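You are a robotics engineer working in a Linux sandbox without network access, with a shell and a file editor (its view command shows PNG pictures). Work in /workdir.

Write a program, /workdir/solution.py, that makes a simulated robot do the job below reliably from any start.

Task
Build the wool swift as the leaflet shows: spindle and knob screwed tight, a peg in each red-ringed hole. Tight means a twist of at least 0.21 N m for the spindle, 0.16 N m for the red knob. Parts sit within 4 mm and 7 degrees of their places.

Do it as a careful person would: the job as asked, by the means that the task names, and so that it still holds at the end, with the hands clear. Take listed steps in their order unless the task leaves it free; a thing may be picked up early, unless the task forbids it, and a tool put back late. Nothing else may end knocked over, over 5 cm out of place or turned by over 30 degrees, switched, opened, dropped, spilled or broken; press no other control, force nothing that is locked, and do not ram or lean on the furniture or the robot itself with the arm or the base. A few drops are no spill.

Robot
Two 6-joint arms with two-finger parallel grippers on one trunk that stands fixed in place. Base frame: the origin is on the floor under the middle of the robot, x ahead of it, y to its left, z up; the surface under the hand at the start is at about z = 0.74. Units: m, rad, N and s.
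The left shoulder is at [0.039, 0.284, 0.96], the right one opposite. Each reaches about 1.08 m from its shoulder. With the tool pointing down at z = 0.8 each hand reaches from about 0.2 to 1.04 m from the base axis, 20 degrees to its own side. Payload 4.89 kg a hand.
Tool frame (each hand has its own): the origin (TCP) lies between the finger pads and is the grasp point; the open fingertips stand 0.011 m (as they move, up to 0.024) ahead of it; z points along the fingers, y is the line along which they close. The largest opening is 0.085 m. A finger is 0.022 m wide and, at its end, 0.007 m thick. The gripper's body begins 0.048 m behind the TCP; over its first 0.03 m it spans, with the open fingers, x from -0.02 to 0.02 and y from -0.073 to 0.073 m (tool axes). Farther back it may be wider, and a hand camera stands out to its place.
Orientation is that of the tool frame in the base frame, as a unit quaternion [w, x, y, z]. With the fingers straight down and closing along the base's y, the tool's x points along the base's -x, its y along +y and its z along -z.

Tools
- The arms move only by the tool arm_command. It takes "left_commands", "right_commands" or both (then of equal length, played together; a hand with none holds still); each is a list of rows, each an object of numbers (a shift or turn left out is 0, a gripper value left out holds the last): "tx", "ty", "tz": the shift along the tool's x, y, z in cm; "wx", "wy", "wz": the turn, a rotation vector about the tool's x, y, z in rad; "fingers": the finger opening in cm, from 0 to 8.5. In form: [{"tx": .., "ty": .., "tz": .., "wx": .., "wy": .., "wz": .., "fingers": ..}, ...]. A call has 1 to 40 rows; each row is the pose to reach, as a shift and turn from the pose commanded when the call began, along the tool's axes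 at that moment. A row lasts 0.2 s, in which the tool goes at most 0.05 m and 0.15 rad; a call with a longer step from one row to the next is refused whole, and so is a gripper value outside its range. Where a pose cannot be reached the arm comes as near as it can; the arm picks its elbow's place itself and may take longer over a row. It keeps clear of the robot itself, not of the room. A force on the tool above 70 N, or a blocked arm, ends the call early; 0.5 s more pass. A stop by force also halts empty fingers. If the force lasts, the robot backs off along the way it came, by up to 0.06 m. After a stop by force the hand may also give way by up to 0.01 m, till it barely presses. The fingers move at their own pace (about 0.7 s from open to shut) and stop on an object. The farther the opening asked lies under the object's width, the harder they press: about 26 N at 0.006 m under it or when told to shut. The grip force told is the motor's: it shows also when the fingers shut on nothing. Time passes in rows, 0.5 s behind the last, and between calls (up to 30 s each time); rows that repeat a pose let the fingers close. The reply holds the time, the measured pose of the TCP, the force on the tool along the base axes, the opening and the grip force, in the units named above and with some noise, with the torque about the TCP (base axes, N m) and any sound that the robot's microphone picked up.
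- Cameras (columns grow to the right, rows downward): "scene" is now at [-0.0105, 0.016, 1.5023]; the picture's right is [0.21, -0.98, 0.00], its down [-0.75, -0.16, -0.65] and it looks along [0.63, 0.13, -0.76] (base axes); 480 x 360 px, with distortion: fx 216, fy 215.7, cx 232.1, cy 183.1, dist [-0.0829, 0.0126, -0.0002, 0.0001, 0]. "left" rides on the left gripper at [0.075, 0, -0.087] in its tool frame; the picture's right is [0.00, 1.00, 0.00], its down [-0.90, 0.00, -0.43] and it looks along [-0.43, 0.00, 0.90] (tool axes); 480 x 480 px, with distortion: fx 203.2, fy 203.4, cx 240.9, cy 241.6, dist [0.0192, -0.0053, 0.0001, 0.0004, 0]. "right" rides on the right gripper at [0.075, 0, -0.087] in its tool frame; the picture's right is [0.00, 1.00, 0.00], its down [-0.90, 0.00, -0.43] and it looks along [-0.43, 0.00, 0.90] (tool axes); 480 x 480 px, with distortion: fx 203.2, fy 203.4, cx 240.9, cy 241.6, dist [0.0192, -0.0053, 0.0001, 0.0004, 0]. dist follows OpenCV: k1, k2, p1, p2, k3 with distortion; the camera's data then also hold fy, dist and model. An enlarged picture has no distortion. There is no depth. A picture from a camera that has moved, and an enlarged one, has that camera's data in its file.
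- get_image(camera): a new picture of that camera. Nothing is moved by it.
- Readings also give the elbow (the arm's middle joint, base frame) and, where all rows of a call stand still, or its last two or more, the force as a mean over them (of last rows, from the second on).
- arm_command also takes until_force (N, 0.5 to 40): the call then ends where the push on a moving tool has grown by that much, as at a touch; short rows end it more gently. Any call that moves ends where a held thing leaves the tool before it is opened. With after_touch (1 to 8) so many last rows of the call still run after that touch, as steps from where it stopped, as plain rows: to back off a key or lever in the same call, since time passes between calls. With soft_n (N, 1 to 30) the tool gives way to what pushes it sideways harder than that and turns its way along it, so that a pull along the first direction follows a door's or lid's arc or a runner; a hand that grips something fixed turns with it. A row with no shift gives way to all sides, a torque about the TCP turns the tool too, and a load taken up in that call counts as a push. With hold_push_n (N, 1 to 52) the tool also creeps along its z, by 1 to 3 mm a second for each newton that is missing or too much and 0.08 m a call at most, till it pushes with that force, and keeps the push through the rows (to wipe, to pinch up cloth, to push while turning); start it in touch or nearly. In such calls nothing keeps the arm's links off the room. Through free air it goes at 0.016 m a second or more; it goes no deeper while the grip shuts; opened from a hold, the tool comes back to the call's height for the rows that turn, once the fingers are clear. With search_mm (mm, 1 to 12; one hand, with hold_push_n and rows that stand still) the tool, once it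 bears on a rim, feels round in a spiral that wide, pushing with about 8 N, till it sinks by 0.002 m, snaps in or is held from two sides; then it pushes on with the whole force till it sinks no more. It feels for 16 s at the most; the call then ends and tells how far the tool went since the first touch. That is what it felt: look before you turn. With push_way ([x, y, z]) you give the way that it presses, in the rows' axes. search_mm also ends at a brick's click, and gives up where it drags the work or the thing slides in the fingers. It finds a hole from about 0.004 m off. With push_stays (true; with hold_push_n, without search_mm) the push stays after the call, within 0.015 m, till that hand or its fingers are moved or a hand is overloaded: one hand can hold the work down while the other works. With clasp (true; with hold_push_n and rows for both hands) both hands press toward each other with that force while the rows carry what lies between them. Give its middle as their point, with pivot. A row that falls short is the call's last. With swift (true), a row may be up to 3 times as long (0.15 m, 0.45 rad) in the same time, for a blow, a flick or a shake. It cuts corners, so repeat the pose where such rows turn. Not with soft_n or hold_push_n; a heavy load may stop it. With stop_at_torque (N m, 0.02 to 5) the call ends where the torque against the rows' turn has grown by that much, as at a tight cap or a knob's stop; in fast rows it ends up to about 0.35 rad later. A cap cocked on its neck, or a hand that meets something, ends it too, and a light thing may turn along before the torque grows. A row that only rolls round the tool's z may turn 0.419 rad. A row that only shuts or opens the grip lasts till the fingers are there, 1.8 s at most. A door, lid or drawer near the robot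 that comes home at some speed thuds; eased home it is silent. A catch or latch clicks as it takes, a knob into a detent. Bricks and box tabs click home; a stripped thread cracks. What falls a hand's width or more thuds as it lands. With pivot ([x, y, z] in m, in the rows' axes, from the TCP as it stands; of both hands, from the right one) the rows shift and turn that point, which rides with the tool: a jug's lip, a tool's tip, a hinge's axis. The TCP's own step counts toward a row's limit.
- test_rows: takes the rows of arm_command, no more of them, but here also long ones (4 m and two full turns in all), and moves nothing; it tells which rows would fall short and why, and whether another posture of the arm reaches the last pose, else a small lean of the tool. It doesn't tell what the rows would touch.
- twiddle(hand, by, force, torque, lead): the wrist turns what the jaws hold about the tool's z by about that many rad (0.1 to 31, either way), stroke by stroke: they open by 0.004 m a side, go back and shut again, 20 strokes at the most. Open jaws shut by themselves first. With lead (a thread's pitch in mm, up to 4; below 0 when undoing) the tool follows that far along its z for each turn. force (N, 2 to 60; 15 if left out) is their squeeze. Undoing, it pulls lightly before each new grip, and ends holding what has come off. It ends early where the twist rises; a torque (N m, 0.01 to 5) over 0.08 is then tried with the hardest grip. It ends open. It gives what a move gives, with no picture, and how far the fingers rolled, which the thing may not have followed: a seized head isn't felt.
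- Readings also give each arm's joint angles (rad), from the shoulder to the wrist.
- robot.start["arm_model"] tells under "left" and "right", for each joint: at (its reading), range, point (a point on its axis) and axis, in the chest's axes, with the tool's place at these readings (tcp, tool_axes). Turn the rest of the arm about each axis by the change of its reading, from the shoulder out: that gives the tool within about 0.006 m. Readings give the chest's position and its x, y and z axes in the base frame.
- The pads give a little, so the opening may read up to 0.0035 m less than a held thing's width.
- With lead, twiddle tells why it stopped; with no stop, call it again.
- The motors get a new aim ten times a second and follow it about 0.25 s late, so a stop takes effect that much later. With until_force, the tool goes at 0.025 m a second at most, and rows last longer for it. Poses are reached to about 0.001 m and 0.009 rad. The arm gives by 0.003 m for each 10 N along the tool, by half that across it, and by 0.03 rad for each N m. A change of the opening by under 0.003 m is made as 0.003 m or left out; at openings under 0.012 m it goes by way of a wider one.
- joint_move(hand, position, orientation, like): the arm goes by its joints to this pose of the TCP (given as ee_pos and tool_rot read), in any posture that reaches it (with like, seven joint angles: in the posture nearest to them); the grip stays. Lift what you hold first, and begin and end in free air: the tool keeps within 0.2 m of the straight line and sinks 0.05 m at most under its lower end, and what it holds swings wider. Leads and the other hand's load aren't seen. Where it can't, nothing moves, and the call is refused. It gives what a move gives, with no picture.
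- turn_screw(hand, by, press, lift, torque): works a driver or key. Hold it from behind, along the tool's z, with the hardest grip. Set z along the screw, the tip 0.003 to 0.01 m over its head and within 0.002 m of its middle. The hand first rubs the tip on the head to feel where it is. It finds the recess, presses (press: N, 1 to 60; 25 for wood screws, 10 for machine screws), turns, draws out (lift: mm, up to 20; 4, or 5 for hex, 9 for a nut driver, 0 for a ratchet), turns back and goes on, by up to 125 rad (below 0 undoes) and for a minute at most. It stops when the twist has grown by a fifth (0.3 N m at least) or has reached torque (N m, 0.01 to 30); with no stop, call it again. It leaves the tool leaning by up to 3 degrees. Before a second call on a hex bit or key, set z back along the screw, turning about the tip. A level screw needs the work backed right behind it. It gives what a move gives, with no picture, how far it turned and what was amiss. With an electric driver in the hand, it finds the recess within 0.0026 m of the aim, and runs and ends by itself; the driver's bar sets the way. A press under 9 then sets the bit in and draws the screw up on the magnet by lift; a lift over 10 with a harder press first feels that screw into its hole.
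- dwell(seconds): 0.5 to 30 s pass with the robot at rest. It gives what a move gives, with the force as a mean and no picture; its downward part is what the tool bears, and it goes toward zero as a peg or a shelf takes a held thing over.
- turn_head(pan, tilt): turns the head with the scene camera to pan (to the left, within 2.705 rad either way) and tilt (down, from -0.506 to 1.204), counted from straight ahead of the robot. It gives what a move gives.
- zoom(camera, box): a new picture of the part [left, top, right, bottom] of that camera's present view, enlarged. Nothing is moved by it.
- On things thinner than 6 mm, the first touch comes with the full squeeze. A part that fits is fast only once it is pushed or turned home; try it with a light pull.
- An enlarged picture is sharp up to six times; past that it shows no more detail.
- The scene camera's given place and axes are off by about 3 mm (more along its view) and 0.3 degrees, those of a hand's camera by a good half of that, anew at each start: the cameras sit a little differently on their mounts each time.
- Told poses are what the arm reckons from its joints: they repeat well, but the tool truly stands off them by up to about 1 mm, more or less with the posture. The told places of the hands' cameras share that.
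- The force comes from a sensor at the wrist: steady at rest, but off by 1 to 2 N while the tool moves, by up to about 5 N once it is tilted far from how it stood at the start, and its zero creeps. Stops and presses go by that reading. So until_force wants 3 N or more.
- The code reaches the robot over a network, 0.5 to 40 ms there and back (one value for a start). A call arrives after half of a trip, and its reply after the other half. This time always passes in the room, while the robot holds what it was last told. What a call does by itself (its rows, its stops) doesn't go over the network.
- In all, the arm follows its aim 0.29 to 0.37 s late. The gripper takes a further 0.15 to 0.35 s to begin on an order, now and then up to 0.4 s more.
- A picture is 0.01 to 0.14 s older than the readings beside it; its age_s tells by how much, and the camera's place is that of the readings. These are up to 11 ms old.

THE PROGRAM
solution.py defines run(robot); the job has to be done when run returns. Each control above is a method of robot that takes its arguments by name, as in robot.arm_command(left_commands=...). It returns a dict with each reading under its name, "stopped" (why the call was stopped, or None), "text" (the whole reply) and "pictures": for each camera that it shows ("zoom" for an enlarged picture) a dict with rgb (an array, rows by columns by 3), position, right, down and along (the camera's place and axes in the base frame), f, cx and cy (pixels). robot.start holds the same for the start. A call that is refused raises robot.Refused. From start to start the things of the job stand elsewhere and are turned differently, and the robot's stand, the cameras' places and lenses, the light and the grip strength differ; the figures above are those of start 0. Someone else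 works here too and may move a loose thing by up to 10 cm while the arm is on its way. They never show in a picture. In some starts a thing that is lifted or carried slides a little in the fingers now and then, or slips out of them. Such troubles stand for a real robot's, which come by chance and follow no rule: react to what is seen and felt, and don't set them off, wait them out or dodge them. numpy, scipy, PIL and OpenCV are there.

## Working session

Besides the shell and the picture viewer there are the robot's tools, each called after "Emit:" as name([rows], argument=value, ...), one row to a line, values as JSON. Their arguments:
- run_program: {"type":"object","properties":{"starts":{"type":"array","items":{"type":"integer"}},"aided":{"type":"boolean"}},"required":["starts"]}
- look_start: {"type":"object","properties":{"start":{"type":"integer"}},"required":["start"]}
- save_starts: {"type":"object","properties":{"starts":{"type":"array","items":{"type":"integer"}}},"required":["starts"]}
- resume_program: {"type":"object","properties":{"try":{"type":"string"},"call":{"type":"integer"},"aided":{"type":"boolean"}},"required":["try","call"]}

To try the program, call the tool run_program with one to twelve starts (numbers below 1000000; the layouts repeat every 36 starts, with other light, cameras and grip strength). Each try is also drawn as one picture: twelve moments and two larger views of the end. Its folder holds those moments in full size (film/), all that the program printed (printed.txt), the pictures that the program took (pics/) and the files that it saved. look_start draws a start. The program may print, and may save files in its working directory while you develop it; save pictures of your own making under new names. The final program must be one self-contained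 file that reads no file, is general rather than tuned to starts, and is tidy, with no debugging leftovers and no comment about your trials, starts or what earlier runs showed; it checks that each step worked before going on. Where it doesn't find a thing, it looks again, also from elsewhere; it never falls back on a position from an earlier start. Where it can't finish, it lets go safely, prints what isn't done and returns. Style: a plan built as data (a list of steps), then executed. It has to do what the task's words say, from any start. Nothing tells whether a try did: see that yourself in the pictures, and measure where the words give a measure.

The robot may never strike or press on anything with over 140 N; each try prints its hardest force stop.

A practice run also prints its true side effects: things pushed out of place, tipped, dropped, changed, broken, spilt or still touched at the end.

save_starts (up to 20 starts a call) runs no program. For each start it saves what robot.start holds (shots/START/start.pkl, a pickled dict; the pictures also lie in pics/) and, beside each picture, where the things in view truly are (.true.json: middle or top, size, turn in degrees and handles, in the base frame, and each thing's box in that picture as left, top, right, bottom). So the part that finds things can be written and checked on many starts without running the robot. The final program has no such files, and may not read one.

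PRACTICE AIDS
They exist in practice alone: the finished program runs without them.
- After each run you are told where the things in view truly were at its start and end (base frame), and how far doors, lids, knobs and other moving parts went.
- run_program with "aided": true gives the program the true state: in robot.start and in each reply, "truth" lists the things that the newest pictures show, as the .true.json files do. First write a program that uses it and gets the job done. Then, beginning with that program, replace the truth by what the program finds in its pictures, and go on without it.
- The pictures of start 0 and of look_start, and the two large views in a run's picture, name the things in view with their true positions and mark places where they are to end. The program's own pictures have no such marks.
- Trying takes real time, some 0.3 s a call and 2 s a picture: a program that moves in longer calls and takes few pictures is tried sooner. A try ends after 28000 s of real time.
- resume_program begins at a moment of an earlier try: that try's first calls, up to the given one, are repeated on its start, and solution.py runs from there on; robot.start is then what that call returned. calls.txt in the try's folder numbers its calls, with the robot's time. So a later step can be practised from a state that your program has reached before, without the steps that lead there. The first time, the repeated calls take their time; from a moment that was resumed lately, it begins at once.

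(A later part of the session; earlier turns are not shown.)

```bash
cd /workdir && cat src/e_arm.py src/f_bench.py
```

```text
# ---------------------------------------------------------------- one arm

DOWN = spin(Y * np.pi)
MOST_LEAN = 58 * DEG
ROW_KEYS = ("tx", "ty", "tz", "wx", "wy", "wz")


def pointing(place, yaw=0.0, lean=(0, 0, 0)):
    """A tool pose: fingers down, turned by yaw about the vertical, then leant by a rotation vector."""
    return frame(place, lean) @ spin(Z * yaw) @ DOWN


@dataclass
class Posture:
    """The arm's joints from the wrist to the elbow, its heading, its wrist's roll and the reach to spare."""
    joints: np.ndarray
    heading: float
    roll: float
    spare: float


class Arm:
    """Moves one hand, and takes pictures with its camera."""

    def __init__(self, link, side):
        self.link, self.side = link, side
        model = link.state["arm_model"][side]
        points = np.array(model["point"]) + link.state["chest position"]
        across = np.array(model["axis"][1])
        self.base = points[0]
        self.offset = (points[5] - self.base) @ across
        self.upper, self.fore = (np.linalg.norm(np.cross(points[b] - points[a], across)) for a, b in ((1, 3), (3, 4)))
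        self.wrist = np.linalg.norm(points[6, :2] - points[5, :2])
        self.length = points[5, 2] - self.pose[2, 3]
        self.roll_limit = model["range"][6][1] - 0.08
        self.outward = np.sign(self.base[1])
        first = link.state["pictures"][side]
        self.lens = np.array([first["f"], first["cx"], first["cy"], *first["rgb"].shape[1::-1]], float)
        self.mount = inverse(self.pose) @ Picture(first, None, []).told
        self.correction = self.held = self.grasp = None
        self.width = self.open_to = self.rest_moment = 0.0
        self.aim, self.aim_checks = self.pose, 1

    def reading(self, name):
        return self.link.state[f"{self.side}_{name}"]

    @property
    def pose(self):
        w, x, y, z = self.reading("tool_rot")
        return frame(self.reading("ee_pos"), Rotation.from_quat([x, y, z, w]).as_rotvec())

    @property
    def opening(self):
        return float(self.reading("grip_width"))

    def posture(self, pose):
        """The elbow-up posture that reaches a tool pose, or None."""
        fingers = pose[:3, 2]
        last = pose[:3, 3] - self.length * fingers
        span = np.linalg.norm((last - self.base)[:2])
        if span < 0.3:
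            return None
        heading = bearing(last - self.base) - np.arcsin(self.offset / span)
        ahead = np.array([np.cos(heading), np.sin(heading), 0])
        across = np.cross(Z, ahead)
        link = unit(np.cross(fingers, across))
        middle = last - self.wrist * link
        first = middle - self.offset * across
        reach = np.linalg.norm(first - self.base)
        spare = self.upper + self.fore - reach
        roll = float(np.arctan2(np.cross(pose[:3, 0], -link) @ fingers, -link @ pose[:3, 0]))
        if spare < 2 * MM or reach < 0.2 or abs(roll) > self.roll_limit or abs(fingers @ across) > 0.9:
            return None
        lift = np.arccos((self.upper ** 2 + reach ** 2 - self.fore ** 2) / (2 * self.upper * reach))
        elbow = self.base + self.upper * carry(spin(-across * lift), (first - self.base) / reach)
        return Posture(np.array([last, middle, first, elbow]), heading, roll, spare)

    def strain(self, pose):
        """How awkward a tool pose is; infinite if it, or the place just above it, is out of reach."""
        lean = angle_between(pose[:3, 2], -Z)
        posture = lean < MOST_LEAN and self.posture(raised(pose, 0.05)) and self.posture(pose)
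        if not posture:
            return np.inf
        return lean / (30 * DEG) + crowding(posture.spare, 2 * MM, 0.06) + 0.1 * abs(posture.roll) - posture.spare + 0.7

    def within_reach(self, pose):
        """The pose, drawn toward the arm's base as far as is needed to reach it."""
        inward = unit((self.base - pose[:3, 3]) * (1, 1, 0))
        return next((drawn for step in range(15) if self.posture(drawn := frame(inward * step * 0.01) @ pose)), pose)

    def overhead(self, place):
        """The tool pose that points down at a place, or as near as it reaches, with the wrist not rolled."""
        pose = self.within_reach(pointing(place, bearing(place - self.base)))
        posture = self.posture(pose)
        if posture is None:
            raise Trouble(f"the {self.side} arm does not reach far enough")
        return pose @ spin(Z * posture.roll)

    def between(self, start, end, shares):
        """Poses on the straight way, with the wrist rolling the way round that its joint allows."""
        def parts(pose):
            lean = swing(-Z, pose[:3, 2])
            yaw = bearing(-(spin(-lean) @ pose)[:3, 0])
            posture = self.posture(pose)
            near = posture.heading + posture.roll if posture else bearing(pose[:3, 3] - self.base)
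            return np.r_[pose[:3, 3], lean, near + wrapped(yaw - near)]
        first, second = parts(start), parts(end)
        if callable(shares):
            change = second - first
            shares = shares(np.linalg.norm(change[:3]), np.linalg.norm(change[3:6]) + abs(change[6]))
        mixes = [first + share * (second - first) for share in shares]
        return [pointing(mix[:3], mix[6], mix[3:6]) for mix in mixes]

    def leg(self, start, end, step):
        def shares(distance, angle):
            count = int(np.ceil(max(distance / step, angle / 0.13, 1)))
            return np.arange(1, count + 1) / count
        return self.between(start, end, shares)

    def play(self, poses, fingers=None, **options):
        """Sends poses as rows, in as many calls as they need. Tells why the arm was stopped, if it was."""
        while poses:
            rows = []
            for pose in poses[:40]:
                change = inverse(self.aim) @ pose
                turn = turn_of(change)
                if np.linalg.norm(turn) > 2.9:
                    break
                rows.append(dict(zip(ROW_KEYS, np.r_[change[:3, 3] * 100, turn].tolist())))
                if fingers is not None:
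                    rows[-1]["fingers"] = 100 * min(fingers, 85 * MM)
            stopped = self.link.call("arm_command", **{f"{self.side}_commands": rows}, **options)["stopped"]
            if stopped:
                self.lose_aim()
                return stopped
            self.aim, poses = poses[len(rows) - 1], poses[len(rows):]
        return None

    def lose_aim(self):
        self.aim, self.aim_checks = self.pose, 1

    def check_aim(self):
        """Rows count from the commanded pose, which is not told. In free air the measured one scatters round it."""
        error = inverse(self.aim) @ self.pose
        if np.linalg.norm(error[:3, 3]) > 1.5 * MM or np.linalg.norm(turn_of(error)) > 0.015:
            return self.lose_aim()
        self.aim_checks = min(self.aim_checks + 1, 5)
        self.aim = self.aim @ frame(error[:3, 3] / self.aim_checks, turn_of(error) / self.aim_checks)

    def move(self, *waypoints, fingers=None, step=0.04):
        """Goes through the waypoints in free air. Short last rows make the arm end where it was sent."""
        end = waypoints[-1]
        before = waypoints[-2] if len(waypoints) > 1 else self.aim
        back = before[:3, 3] - end[:3, 3]
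        back = unit(back) if np.linalg.norm(back) > 6 * MM else Z
        poses = []
        for start, goal in itertools.pairwise([self.aim, *waypoints[:-1], frame(back * 6 * MM) @ end]):
            poses += self.leg(start, goal, step)
        stopped = self.play(poses + [frame(back * 3 * MM) @ end, end, end], fingers)
        if stopped:
            raise Trouble(f"the {self.side} arm was stopped on its way: {stopped}")
        self.check_aim()
        if gap(self.pose, end) > 0.02:
            raise Trouble(f"the {self.side} arm fell short of its goal")

    def settle(self, goal):
        """Goes to a goal nearby as exactly as the arm can."""
        for _ in range(3):
            self.move(goal)
            error = inverse(goal) @ self.pose
            if np.linalg.norm(error[:2, 3]) < 0.4 * MM and np.linalg.norm(turn_of(error)) < 0.005:
                break

    def feel(self, *waypoints, force=4.0, step=2.5 * MM):
        """Goes slowly through the waypoints until something is touched. Tells whether it was."""
        poses = []
        for start, goal in itertools.pairwise([self.aim, *waypoints]):
            poses += self.leg(start, goal, step)
        return bool(self.play(poses, until_force=force))

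    def shut_on(self, width, name):
        self.width, self.open_to = width, self.opening
        self.play([self.aim], fingers=0)
        if abs(self.opening - width) > 3.5 * MM:
            raise Trouble(f"the fingers did not shut on the {name} as they should")

    def release(self):
        if self.opening < self.open_to - 2 * MM:
            self.play([self.aim], fingers=self.open_to)
        self.held, self.open_to = None, 0.0

    @property
    def is_loaded(self):
        return self.opening > max(self.width - 8 * MM, 3 * MM)

    def check_load(self):
        if not self.is_loaded:
            raise Trouble(f"the {self.held.name} slipped out of the fingers")
        self.held.pose = self.load

    def moment(self, centre):
        """The torque that the hand feels about the vertical through a point."""
        return float((self.reading("torque") + np.cross(self.pose[:3, 3] - centre, self.reading("contact_force")))[2])

    def solids(self):
        return [solid.moved(self.pose) for solid in hand_solids(self.opening)]

    @property
    def load(self):
        """The pose of the held part."""
        return self.pose @ self.grasp

    def zoom(self, box):
        data = self.link.call("zoom", camera=self.side, box=[float(edge) for edge in box])["pictures"]["zoom"]
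        return Picture(data, self.correction, self.solids())

    def picture_of(self, points):
        """An enlarged picture of the square part of the view that holds these points."""
        local = carry(inverse(self.pose @ self.mount), points)
        size = self.lens[3:]
        pixels = np.clip(self.lens[0] * local[:, :2] / np.maximum(local[:, 2:], 0.02) + self.lens[1:3], 0, size)
        low, high = pixels.min(0), pixels.max(0)
        half = np.clip((high - low).max() / 2, size.min() / 12, size.min() / 2 - 8)
        middle = np.clip((low + high) / 2, half, size - half)
        return self.zoom([*(middle - half), *(middle + half)])


class Link:
    """The robot's controls, with the newest readings."""

    def __init__(self, robot):
        self.robot = robot
        self.state = dict(robot.start)

    def call(self, control, **arguments):
        try:
            reply = getattr(self.robot, control)(**arguments)
        except self.robot.Refused as refusal:
            raise Trouble(f"{control} was refused: {refusal}") from refusal
        self.state.update(reply)
        return reply


# ---------------------------------------------------------------- what stands where

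@dataclass(eq=False)
class Part:
    name: str
    kind: Kind
    pose: np.ndarray = None
    built: bool = False
    lost_at: np.ndarray = None

    def solids(self):
        return [solid.moved(self.pose) for solid in self.kind.shape.solids]

    def skin(self):
        return carry(self.pose, self.kind.shape.skin)

    def lose(self, last_pose):
        self.pose, self.lost_at = None, last_pose


ON_TABLE = {"parts board": BOARD, "lower foot": FOOT_BELOW, "upper foot": FOOT_ABOVE, "dark arm": ARM_BELOW,
            "pale arm": ARM_ABOVE, "leaflet": LEAFLET, "spindle": SPINDLE}
# The board's kit, with the place of each part's origin on the board in mm.
ON_BOARD = {"spacer": (SPACER, (32, -45, 23)), "bearing ring": (BEARING, (-30, -75, 16.5)),
            "collar": (COLLAR, (32, -125, 16.5)), "knob": (KNOB, (35, 20, 24.5)),
            "peg 1": (PEG, (30, 80, 12)), "peg 2": (PEG, (-30, 80, 12)),
            "peg 3": (PEG, (30, 135, 12)), "peg 4": (PEG, (-30, 135, 12))}
TABLE_TOP = Solid(frame((0.8, 0.2, TABLE - 0.1)), np.array([0.6, 1.2, 0.1]))
SIGHTED = 0.35


def nearest_alike(part, pose):
    """Of the poses that look the same, the one turned least from the part's last."""
    if part.kind.period_at(pose) != np.pi:
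        return pose
    return max(pose, pose @ spin(Z * np.pi), key=lambda each: each[:3, 0] @ part.pose[:3, 0])


class Bench:
    """The things on the table as last seen, and the room between them."""

    def __init__(self):
        self.parts = {name: Part(name, kind) for name, kind in ON_TABLE.items()}
        self.parts.update({name: Part(name, kind) for name, (kind, _) in ON_BOARD.items()})
        self.edges = None

    def __getitem__(self, name):
        return self.parts[name]

    def solids(self, *but):
        return [solid for part in self.parts.values() if part.pose is not None and part not in but
                for solid in part.solids()]

    def skin(self, *but):
        return np.vstack([part.skin() for part in self.parts.values() if part.pose is not None and part not in but])

    def inland(self, points):
        """The least distance of the points from the table's edges."""
        front, right, left = self.edges
        return float(min(points[..., 0].min() - front, points[..., 1].min() - right, left - points[..., 1].max()))

    def top_near(self, pose, *but):
        """The height of the highest thing within a hand's width of a place."""
        points = np.vstack([self.skin(*but), np.r_[pose[:2, 3], TABLE]])
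        return float(points[np.linalg.norm(points[:, :2] - pose[:2, 3], axis=-1) < 0.045, 2].max())

    def may_rest(self, part, pose):
        """Whether a thing can be there: on the table, not inside another one, and the leaflet facing the robot."""
        if self.inland(pose[:3, 3]) < 0 or (part.kind is LEAFLET and (pose[0, 3] < 0.7 or pose[0, 0] < 0.85)):
            return False
        placed, riding = Part(part.name, part.kind, pose), self.riding_on(part)
        others = [other for other in self.parts.values() if other.pose is not None and other not in riding]
        solids = self.solids(*riding)
        covered = np.mean(np.any([solid.distance(carry(pose, part.kind.spots)) < 1.5 * MM for solid in solids], 0))
        depths = [clearance(placed.skin(), solids)] + [clearance(other.skin(), placed.solids()) for other in others]
        return covered < 0.3 and min(depths) > -5 * MM

    def riding_on(self, part):
        """A part and all that goes with it when it is moved."""
        if part.kind is BOARD:
            kit = [self[name] for name in ON_BOARD if self[name].pose is not None and not self[name].built]
            return [part] + [each for each in kit if part.pose is not None and clearance(each.skin(), part.solids()) < 2 * MM]
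        return [other for other in self.parts.values() if other.built] if part.built else [part]

    def shift(self, part, moved):
        """Notes that a part has moved. When the swift's arms spin, its feet stay."""
        spins = part.built and part.kind in (ARM_BELOW, ARM_ABOVE)
        axis = self["spindle"].pose[:3, 3] if spins else None
        for other in self.riding_on(part):
            stays = spins and other.kind not in (ARM_BELOW, ARM_ABOVE, PEG)
            other.pose = (frame(carry(moved, axis) - axis) if stays else moved) @ other.pose

    def settled(self, part, pose):
        """The pose in which a thing rests on what is under it: on the lowest plane that lies above all of that."""
        own = carry(pose, part.kind.shape.skin)
        ground = frame((*own.mean(0)[:2], own[:, 2].min()), Z * lengthwise(pose))
        half = np.abs(carry(inverse(ground), own)).max(0)[:2]
        under = carry(inverse(ground), self.skin(part))
        corners = [(*(half * signs), TABLE - ground[2, 3]) for signs in itertools.product((1, -1), repeat=2)]
        under = np.vstack([under[(np.abs(under[:, :2]) < half - MM).all(-1)], corners])
        plane = linprog((1, 0, 0), -np.c_[np.ones(len(under)), under[:, :2]], -under[:, 2], bounds=(None, None)).x
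        return ground @ frame(Z * plane[0], swing(Z, unit(np.r_[-plane[1:], 1]))) @ inverse(ground) @ pose

    def sightings(self, pictures, part, rest, lift):
        """(merit, pose) pairs for a part that rests so on the table or, with a lift, on other things."""
        rest = raised(rest, TABLE + lift)
        view, is_lost = TopView(pictures, level_of(part.kind, rest)), part.lost_at is not None
        if is_lost and not lift:
            view.blank(self.skin(*self.riding_on(part)))
        guesses = view.candidates(part.kind, rest)
        if lift:
            pairs = ((guess, self.settled(part, guess)) for guess in itertools.islice(guesses, 40))
            guesses = (pose for guess, pose in pairs if abs(pose[2, 3] - guess[2, 3]) < 14 * MM
                       and np.linalg.norm(turn_of(pose @ inverse(guess))) < 24 * DEG)
        guesses = itertools.islice((pose for pose in guesses if self.may_rest(part, pose)), 8 if is_lost and not lift else 4)
        return [refit(pictures, part.kind, pose, 12 if lift else 6) for pose in guesses]

    def spot(self, pictures, part, lifts=(0,), near=None):
        """Poses at which the pictures may show a part, the most likely first."""
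        least, found = SIGHTED if near is None and part.kind is not LEAFLET else SIGHTED / 2, []
        for lift, rest in itertools.product(lifts, part.kind.rests):
            for merit, pose in self.sightings(pictures, part, rest, lift):
                oddness = 1 + 0.6 * bool(lift) + (0 if near is None else gap(pose, near) / 0.4)
                if merit > least:
                    found.append((merit / oddness, pose))
        return [pose for _, pose in sorted(found, key=lambda each: -each[0])]

    def read_survey(self, pictures):
        """Notes the things that have not been seen yet. Tells the names of those still missing."""
        self.edges = self.edges or TopView(pictures, TABLE).table_edges()
        for name in ON_TABLE:
            part = self[name]
            if part.pose is None:
                part.pose = next(iter(self.spot(pictures, part)), None)
                if part.kind is BOARD and part.pose is not None:
                    self.stock_board(pictures)
        return [name for name in ON_TABLE if self[name].pose is None and name != "leaflet"]

    def review(self, pictures, but):
        """Notes the new place of each thing on the table that the pictures should show, but do not."""
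        for part in (self[name] for name in ON_TABLE if name != "leaflet"):
            is_base = part.name == "lower foot"
            if part is but or part.pose is None or (part.built and not is_base):
                continue
            spots = carry(part.pose, part.kind.spots)
            in_view = np.any([picture.shows(spots) for picture in pictures], 0).mean() > 0.6
            if in_view and refit(pictures, part.kind, part.pose, 6, self.solids(part))[0] < SIGHTED:
                near = [pose for pose in self.spot(pictures, part) if gap(pose, part.pose) < 0.15]
                if near:
                    self.shift(part, nearest_alike(part, near[0]) @ inverse(part.pose))

    def stock_board(self, pictures):
        """Expects the kit at its places on the board, whichever way round the board shows its colours."""
        def kit(board):
            return {name: board @ frame(np.array(place) * MM) for name, (_, place) in ON_BOARD.items()}
        board = self["parts board"]
        board.pose = max(board.pose, board.pose @ spin(Z * np.pi), key=lambda pose: sum(
            colour_share(pictures, self[name].kind, place) for name, place in kit(pose).items()))
        for name, pose in kit(board.pose).items():
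            self[name].pose = pose

    def room(self, arm, pose, opening, solids):
        """The least distance from the arm at a tool pose to the solids and the table; negative if out of reach."""
        posture = arm.posture(pose)
        if posture is None:
            return -1.0
        solids = solids + [TABLE_TOP]
        least = clearance(carry(pose, hand_skin(round(opening / MM))), solids)
        for (start, end), radius in zip(itertools.pairwise(posture.joints), (0.055, 0.06, 0.085)):
            least = min(least, clearance(np.linspace(start, end, 8), solids, radius + least) - radius)
        return least

    def squeeze(self, arm, tool, opening, solids):
        """How tight it is for the open hand to come down to a tool pose. The tips may end close above a top."""
        if self.room(arm, tool, opening, solids) < 0.5 * MM:
            return np.inf
        rooms = (self.room(arm, raised(tool, height * MM), opening, solids) for height in (9, 28, 50))
        return 2 * crowding(min(rooms), 2.5 * MM, 10 * MM)

    def choose_site(self, left, right):
        """A pose for the lower foot that leaves room for the whole swift, in reach of both hands."""
        lower, upper, pale = self["lower foot"], self["upper foot"], self["pale arm"]
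        others = self.solids(lower, upper)
        tall = [solid for name in (*ON_BOARD, "leaflet") if self[name].pose is not None for solid in self[name].solids()]
        foot = FOOT_BELOW.shape.skin[::7]
        cross = np.vstack([foot, carry(spin(Z * np.pi / 2), foot)])
        spokes = [spin(Z * angle * DEG)[:3, 0] for angle in (45, 135, 225, 315)]
        swift = np.array([spoke * length + Z * 0.02 for spoke in spokes for length in np.linspace(0.05, 0.2, 8)])

        def judge(site):
            feet, arms = carry(site, cross), carry(site, swift)
            cost = crowding(self.inland(feet), 0.012, 0.035)
            cost += crowding(clearance(feet, others, 0.06), 0.018, 0.06)
            cost += crowding(clearance(carry(site, foot), upper.solids(), 0.05), 0.018, 0.05)
            cost += crowding(clearance(arms, tall, 0.12), 0.06, 0.12)
            cost += crowding(np.linalg.norm((arms - pale.pose[:3, 3])[:, :2], axis=-1).min(), 0.08, 0.14)
            reaches = [(left, site[:3, 3])] + [(right, carry(site, spoke * RED_RING * MM)) for spoke in spokes]
            for arm, place in reaches if np.isfinite(cost) else ():
                posture = arm.posture(pointing(place + Z * 0.2, bearing(place - arm.base)))
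                cost += crowding(posture.spare if posture else -1, 0.01, 0.08)
            return cost, site

        places = itertools.product(spread(self.edges[0] + 0.12, 0.72, 0.02), spread(-0.15, 0.45, 0.02), range(0, 180, 15))
        options = [(np.hypot(x - 0.52, y - 0.12) / 0.12 + 0.1 * abs(np.cos(2 * yaw * DEG)),
                    frame((x, y, TABLE), Z * yaw * DEG) @ FOOT_BELOW.rests[0]) for x, y, yaw in places]
        site = cheapest(options, judge)[1]
        if site is None:
            raise Trouble("there is no room on the table to build the swift")
        return site

    def free_places(self, part, near, rests):
        """(cost, pose) pairs for setting a part down on the table, the nearer to a place the cheaper."""
        places = itertools.product(spread(self.edges[0] + 0.07, 0.8, 0.05), spread(-0.25, 0.6, 0.05), rests)
        return [(np.hypot(x - near[0], y - near[1]) / 0.15, frame((x, y, TABLE), Z * yaw) @ rest)
                for x, y, rest in places for yaw in spread(0, part.kind.period_at(rest), 30 * DEG)[:-1]]

    def lying_cost(self, part, pose):
        points = carry(pose, part.kind.shape.skin[::3])
        return (crowding(self.inland(points), 0.03, 0.08)
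                + crowding(clearance(points, self.solids(part), 0.07), 0.025, 0.07))
```

```bash
cd /workdir && cat src/g_grips.py src/h_moves.py
```

```text
# ---------------------------------------------------------------- choosing grips

TIP_GAP = 1.5 * MM
STROKE = 85 * DEG
FOOT_END = Hold(0, 45, 6)
ARM_SIDE = Hold(0, 36, 6)
TILTS = np.array([0, 12, -12, 24, -24, 36, -36, 46, -46, 53, -53]) * DEG


@dataclass
class Move:
    """One pick and place: the arm, its tool pose at the pick, the part's width there, the opening, and where to."""
    arm: Arm
    tool: np.ndarray
    width: float
    opening: float
    goal: np.ndarray
    is_last: bool = True


def tool_at(point, closing, tilt, hold, floor):
    """The tool pose that holds a point from above, tilted about the closing direction, with the tips above a floor."""
    fingers = carry(spin(closing * tilt), unit(closing * closing[2] - Z))
    sideways = np.cross(closing, fingers)
    spare = point[2] - floor - TIP_GAP - 11 * MM * abs(sideways[2])
    depth = min(hold.depth * MM, spare / -fingers[2])
    if depth < min(hold.depth * MM, 0):
        return None
    tool = frame(point + fingers * (depth - tip_reach(hold.width * MM)))
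    tool[:3, :3] = np.stack([sideways, closing, fingers], -1)
    return tool


def grips(kind, pose, holds=None, floor=None, tilts=TILTS):
    """(hold, tool pose) pairs for a part at this pose. A bar is held beside its middle, which the camera then sees."""
    floor = floor or max(carry(pose, kind.shape.skin)[:, 2].min(), TABLE)
    for hold in holds or kind.holds:
        if kind.is_round and is_upright(pose):
            closings = [] if hold.on_faces else level_directions()
        else:
            across = unit(np.cross(Z, pose[:3, 2])) if kind.is_round else pose[:3, 1]
            closings = [side * (pose[:3, 2] if hold.on_faces else across) for side in (1, -1)]
        for closing, tilt in itertools.product(closings, tilts):
            point = carry(pose, Z * hold.height * MM) + np.cross(closing, Z) * hold.aside * MM
            tool = tool_at(point, closing, tilt, hold, floor)
            if tool is not None:
                yield hold, tool


def shuts_freely(kind, pose, hold, tool):
    """Whether nothing but the pads meets the part when the fingers shut."""
    own = [solid.moved(pose) for solid in kind.shape.solids]
    return clearance(carry(tool, hand_skin(round(hold.width + 2))), own) > 0.3 * MM


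def alike(kind, pose):
    """The poses in which a part fills the same place."""
    return [pose @ spin(Z * angle * DEG) for angle in range(0, 360, 15 if kind.is_round else 180)]


class Planner:
    """Finds the arm and the grip that can take a part to a goal."""

    def __init__(self, bench, arms):
        self.bench, self.arms = bench, arms

    def best_goal(self, arm, part, tool_in_part, opening, goals):
        """The cost and the goal at which a grip is easiest to let go of."""
        others = self.bench.solids(part)
        tools = [(goal @ tool_in_part, goal) for goal in goals]
        options = [(arm.strain(tool), (tool, goal)) for tool, goal in tools]
        return cheapest(options, lambda option: (self.bench.squeeze(arm, option[0], opening, others), option[1]), 6)

    def direct(self, part, pose, goals):
        """The cost and the move that takes a part from a pose to a goal in one go."""
        others = self.bench.solids(part)

        def judge(option):
            arm, hold, tool, opening = option
            if not shuts_freely(part.kind, pose, hold, tool):
                return np.inf, None
            cost = self.bench.squeeze(arm, tool, opening, others)
            if np.isinf(cost):
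                return cost, None
            further, goal = self.best_goal(arm, part, inverse(pose) @ tool, opening, goals)
            return cost + further, Move(arm, tool, hold.width * MM, opening, goal)

        options = []
        for (hold, tool), arm in itertools.product(grips(part.kind, pose), self.arms):
            hides_tip = part.kind.has_tip and tool[:3, 0] @ pose[:3, 2] > 0.3
            lean = min(angle_between((goal @ inverse(pose) @ tool)[:3, 2], -Z) for goal in goals[:2])
            if lean < MOST_LEAN and not hides_tip:
                cost = hold.cost + arm.strain(tool) + 0.1 * angle_between(tool[:3, 0], arm.pose[:3, 0])
                options += [(cost + extra, (arm, hold, tool, (hold.width + gape) * MM)) for gape, extra in ((16, 0), (9, 0.8))]
        return cheapest(options, judge, 14)

    def by_way_of_table(self, part, goals):
        """The move that sets a part down where and how it can then be taken to a goal."""
        def judge(place):
            cost = self.bench.lying_cost(part, place)
            cost += self.direct(part, place, goals)[0] if np.isfinite(cost) else 0
            if np.isinf(cost):
                return cost, None
            further, move = self.direct(part, part.pose, self.same_rest(part, place))
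            return cost + further, move

        if self.direct(part, part.pose, [part.pose])[1] is None:
            return None
        near = (part.pose[:3, 3] + goals[0][:3, 3]) / 2
        move = cheapest(self.bench.free_places(part, near, part.kind.rests), judge, 6)[1]
        if move:
            move.is_last = False
        return move

    @staticmethod
    def same_rest(part, place):
        """The goals that leave a part resting at this place. One that already lies so keeps its side up."""
        if part.kind.is_round and not is_upright(place) and not is_upright(part.pose):
            return [frame(place[:3, 3], Z * (bearing(place[:3, 2]) - bearing(part.pose[:3, 2])))
                    @ frame(-part.pose[:3, 3]) @ part.pose]
        return alike(part.kind, place)

    def plan(self, part, goals):
        """The next move that brings a part toward a goal, or None."""
        return self.direct(part, part.pose, goals)[1] or self.by_way_of_table(part, goals)

    def aside(self, arm):
        """A free place on the table where the held part can be set down with the present grip."""
        part = arm.held
        part.pose = arm.load

        def judge(place):
            cost = self.bench.lying_cost(part, place)
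            if np.isinf(cost):
                return cost, None
            further, goal = self.best_goal(arm, part, inverse(arm.grasp), arm.open_to, alike(part.kind, place))
            return cost + further, goal

        goal = cheapest(self.bench.free_places(part, part.pose[:3, 3], part.kind.rests), judge, 6)[1]
        if goal is None:
            raise Trouble(f"there is no room to set the {part.name} down")
        return goal

    def steadying(self, arm, feet):
        """A tool pose on the end of a foot that leans away and leaves the room over the spindle to the other hand."""
        solids = self.bench.solids() + [drum(110, 120, 400).moved(feet[0].pose)]
        options = []
        for foot, side, flip, tilt in itertools.product(feet, (1, -1), (1, -1), (28, 38, 48)):
            outward = side * foot.pose[:3, 0]
            tool = tool_at(foot.pose[:3, 3] + outward * 0.105, flip * np.cross(Z, outward), flip * tilt * DEG, FOOT_END, TABLE)
            options.append((arm.strain(tool) + 3 * (1 - outward[1] * arm.outward), tool))
        tool = cheapest(options, lambda tool: (self.bench.squeeze(arm, tool, FOOT_END.opening, solids), tool))[1]
        if tool is None:
            raise Trouble("there is no room to hold the feet")
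        return tool

    def turning(self, arm, part, hold, underside, tilts, others):
        """A tool pose on an upright part from which the hand can turn it clockwise by a stroke."""
        def judge(tool):
            if not shuts_freely(part.kind, part.pose, hold, tool):
                return np.inf, None
            return max(self.bench.squeeze(arm, pose, hold.opening, others) for pose in swept(tool)), tool

        def swept(tool):
            return [turned_about(tool, part.pose[:3, 3], -Z * angle) for angle in np.linspace(0, STROKE, 4)]

        away = unit(arm.base * (0, 1, 0))
        options = [(max(map(arm.strain, swept(tool))) + 2 * swept(tool)[1][:3, 2] @ away, tool)
                   for _, tool in grips(part.kind, part.pose, [hold], part.pose[2, 3] + underside * MM, tilts)]
        tool = cheapest(options, judge, 10)[1]
        if tool is None:
            raise Trouble(f"there is no room to turn the {part.name}")
        return tool

    def swinging(self, bar, angle):
        """The arm and the tool pose on one of the swift's arms from which they can be turned by an angle."""
        options = []
        for arm, side, flip in itertools.product(self.arms, (1, -1), (1, -1)):
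            tool = tool_at(carry(bar.pose, X * side * 0.088), flip * bar.pose[:3, 1], 0, ARM_SIDE, TABLE)
            options.append((arm.strain(tool) + arm.strain(turned_about(tool, bar.pose[:3, 3], Z * angle)), (arm, tool)))
        choice = cheapest(options, lambda pair: (self.bench.squeeze(*pair, ARM_SIDE.opening, self.bench.solids()), pair))[1]
        if choice is None:
            raise Trouble("there is no room to turn the arms")
        return choice


# ---------------------------------------------------------------- moving about and looking

# Rounds of views over the table: hand, x, y, yaw and outward lean in degrees.
SURVEYS = ((("left", 0.5, 0.5, 0, 0), ("left", 0.8, 0.5, 0, 10), ("right", 0.5, -0.15, 0, 0), ("right", 0.8, -0.15, 0, 10)),
           (("right", 0.62, -0.3, 90, 0), ("right", 0.8, -0.05, 0, 20), ("right", 0.5, 0.1, 0, 0),
            ("left", 0.75, 0.2, 0, 10), ("left", 0.62, 0.65, -90, 0)))
HIGH = 1.06
# How far above the table a lost part is looked for: it may lie on the board, on a bar or against the swift.
LIFTS = np.array([0, 22, 45, 68, 89]) * MM


class Mover:
    """Takes the hands over the table without touching anything, and keeps track of the things on it."""

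    def __init__(self, robot):
        self.link = Link(robot)
        self.left, self.right = self.arms = [Arm(self.link, side) for side in ("left", "right")]
        self.bench = Bench()
        self.holder = None

    def obstacles(self, arm, *but):
        other = self.right if arm is self.left else self.left
        return self.bench.solids(arm.held, *but) + other.solids() + [CAMERA_BODY.moved(other.pose)]

    def travel(self, arm, goal, fingers=None):
        """Rises, crosses and comes down to the goal, on the lowest way that is clear."""
        for other in self.arms:
            if other not in (arm, self.holder):
                self.park(other)
        self.cross(arm, goal, fingers)

    def park(self, arm):
        goal = pointing((0.4, 0.65 * arm.outward, HIGH))
        if gap(arm.pose, goal) > 0.02:
            self.cross(arm, goal)

    @staticmethod
    def ways(arm, start, goal):
        """(cost, waypoints) pairs, the lower the cheaper. A load may stay low for a share of the way."""
        for rise in (0, 0.025, 0.05, 0.08, 0.12, 0.17, 0.24):
            height = max(start[2, 3], goal[2, 3]) + rise
            first, last = (arm.within_reach(raised(pose, height - pose[2, 3])) for pose in (start, goal))
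            middle = arm.between(first, last, [0.5])[0]
            nearer = pointing((min(middle[0, 3], 0.6), *middle[1:3, 3]), bearing(-middle[:3, 0]))
            yield rise / 0.1, [first, last]
            yield rise / 0.1 + 1, [first, nearer, last]
            for share, lift in itertools.product((0.7, 0.5, 0.3), (0, 0.025)):
                knee, under = arm.between(first, last, [share])[0], height - start[2, 3] - lift
                if arm.held and under > 0.02 and gap(first, last) > 0.1:
                    yield (rise - share * under) / 0.1, [raised(first, -under), raised(knee, -under), knee, last]

    def cross(self, arm, goal, fingers=None):
        start, solids = arm.pose, self.obstacles(arm)
        opening = max(arm.opening, fingers or 0)

        def room(pose):
            least = self.bench.room(arm, pose, opening, solids)
            if arm.held:
                least = min(least, clearance(carry(pose @ arm.grasp, arm.held.kind.shape.skin[::2]), solids + [TABLE_TOP]))
            return least

        def judge(way):
            cost = 0.0
            for first, second in itertools.pairwise(way):
                for pose in arm.leg(first, second, 0.02):
                    cost = max(cost, 3 * crowding(room(pose), 4 * MM, 25 * MM))
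                    if np.isinf(cost):
                        return cost, None
            ends = arm.leg(start, way[0], 0.02)[1:] + arm.leg(goal, way[-1], 0.02)[1:]
            return cost if all(room(pose) > 0 for pose in ends) else np.inf, way

        way = cheapest(self.ways(arm, start, goal), judge)[1]
        if way is None:
            raise Trouble(f"no clear way for the {arm.side} arm")
        arm.move(*way, goal, fingers=fingers)

    def overview(self, views):
        """Wide pictures from high above the table."""
        pictures = []
        for side, x, y, yaw, lean in views:
            arm = getattr(self, side)
            self.travel(arm, arm.within_reach(pointing((x, y, HIGH), yaw * DEG, -Y * lean * DEG)), fingers=85 * MM)
            pictures += [arm.zoom(box) for box in ((0, 25, 245, 270), (235, 25, 480, 270))]
        return pictures

    def searches(self, pose):
        """Sets of wide pictures: first from above a place, then of the whole table."""
        x, y = np.clip(pose[:2, 3], (0.45, -0.4), (0.82, 0.8))
        side = "left" if y > 0.1 else "right"
        return map(self.overview, (((side, x, y, 0, 5), (side, x - 0.05, y, 90 * np.sign(0.1 - y), 0)), *SURVEYS))

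    def whereabouts(self, part):
        """Sets a part's pose to one guess after another: where it was, then what the searches show."""
        if part.pose is not None:
            yield
        print(f"Looking for the {part.name}.")
        board = self.bench["parts board"]
        known, on_board = part.pose, part in self.bench.riding_on(board)
        last = part.lost_at if known is None else known
        for pictures in self.searches(last):
            board_was, part.pose = board.pose, known
            self.bench.review(pictures, part)
            if on_board and gap(board.pose, board_was) > 0:
                known = last = part.pose
                yield
            part.lose(last)
            for part.pose in self.bench.spot(pictures, part, LIFTS, last)[:3]:
                yield
        part.lose(last)

    def hover(self, pose):
        """Takes the nearer hand over a place, to look at it. Tells which."""
        arm = min(self.arms, key=lambda each: gap(each.pose, pose))
        self.travel(arm, arm.overhead(np.r_[pose[:2, 3], self.bench.top_near(pose) + 0.06]), fingers=85 * MM)
        return arm

    def find_swift(self):
        """Makes sure of where the feet stand."""
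        feet = [self.bench[name] for name in ("lower foot", "upper foot") if self.bench[name].built]
        for pictures in self.searches(feet[0].pose):
            self.bench.review(pictures, None)
            arm, centre = self.hover(feet[0].pose), feet[0].pose[:3, 3]
            if self.track(self.close_up(arm, centre, 0.13), feet, centre):
                return
        raise Trouble("the feet were not found")

    def close_up(self, arm, focus, radius):
        """A picture of the surroundings of a point and of the near parts of what the hand holds."""
        points = focus + radius * np.array(level_directions(45))
        if arm.held:
            load = carry(arm.load, arm.held.kind.shape.skin)
            points = np.vstack([points, load[np.linalg.norm((load - focus)[:, :2], axis=-1) < radius] + Z * 8 * MM])
        return arm.picture_of(points)

    def track(self, picture, parts, centre, spans=((8,),), cover=(), enough=MATCHED):
        """Fits resting parts that move as one to a picture, within one span of mm and degrees after another.
        Tells whether they were there."""
        first = parts[0]
        bodies, others = [(part.kind.shape, part.pose) for part in parts], [*self.bench.solids(*parts), *cover]
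        searches = (np.vstack([flat_twists(first.kind, first.pose, *span), picture.doubt]) for span in spans)
        found = best_of(match([picture], bodies, others, centre, twists, HEIGHT_PLAY) for twists in searches)
        moved = raised(found.motion, centre[2] - carry(found.motion, centre)[2])
        is_there = found.support > enough and (first.built or looks_right(picture, first, found, others))
        if is_there:
            self.bench.shift(first, moved)
        return is_there

    def sees(self, arm, part, reach=8):
        """Looks at a resting part, and notes exactly where it is if it is there. One that was lost may lie askew."""
        kind, middle = part.kind, carry(part.pose, part.kind.spots).mean(0)
        picture = self.close_up(arm, middle, min(kind.radius, 0.09) + 2 * reach * MM)
        enough = 0.7 if kind.is_round and not kind.has_tip else MATCHED
        follow = functools.partial(self.track, picture, [part], part.pose[:3, 3], ((reach,), (2 * reach,)))
        if part.lost_at is None or arm.correction is None:
            return follow(enough=enough)
        if follow(enough=WELL_MATCHED):
            return True
        others = self.bench.solids(part)
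        found = match([picture], [(kind.shape, part.pose)], others, middle, loose_twists(kind, part.pose, 10), HEIGHT_PLAY)
        is_there = found.support > enough and looks_right(picture, part, found, others)
        if is_there:
            part.pose = found.motion @ part.pose
        return is_there

    def check_grasp(self, arm, picture):
        """Notes how the held part sits in the fingers, as it may have slid."""
        arm.check_load()
        part, pads = arm.held, carry(arm.pose, Z * 15 * MM)
        found = best_of(match([picture], [(part.kind.shape, arm.load)], self.bench.solids(part), pads,
                              twists_of(arm.pose, shift, turn), twists_of(arm.pose, (0, 0, 0.3), (0.3, 0, 0.3)))
                        for shift, turn in (((2, 2, 0), (0, 1.5, 0)), ((8, 3, 8), (0, 12, 0))))
        if found.support < 0.45:
            raise Trouble(f"the {part.name} is not seen in the fingers")
        arm.grasp = inverse(arm.pose) @ found.motion @ arm.load
        part.pose = arm.load
```

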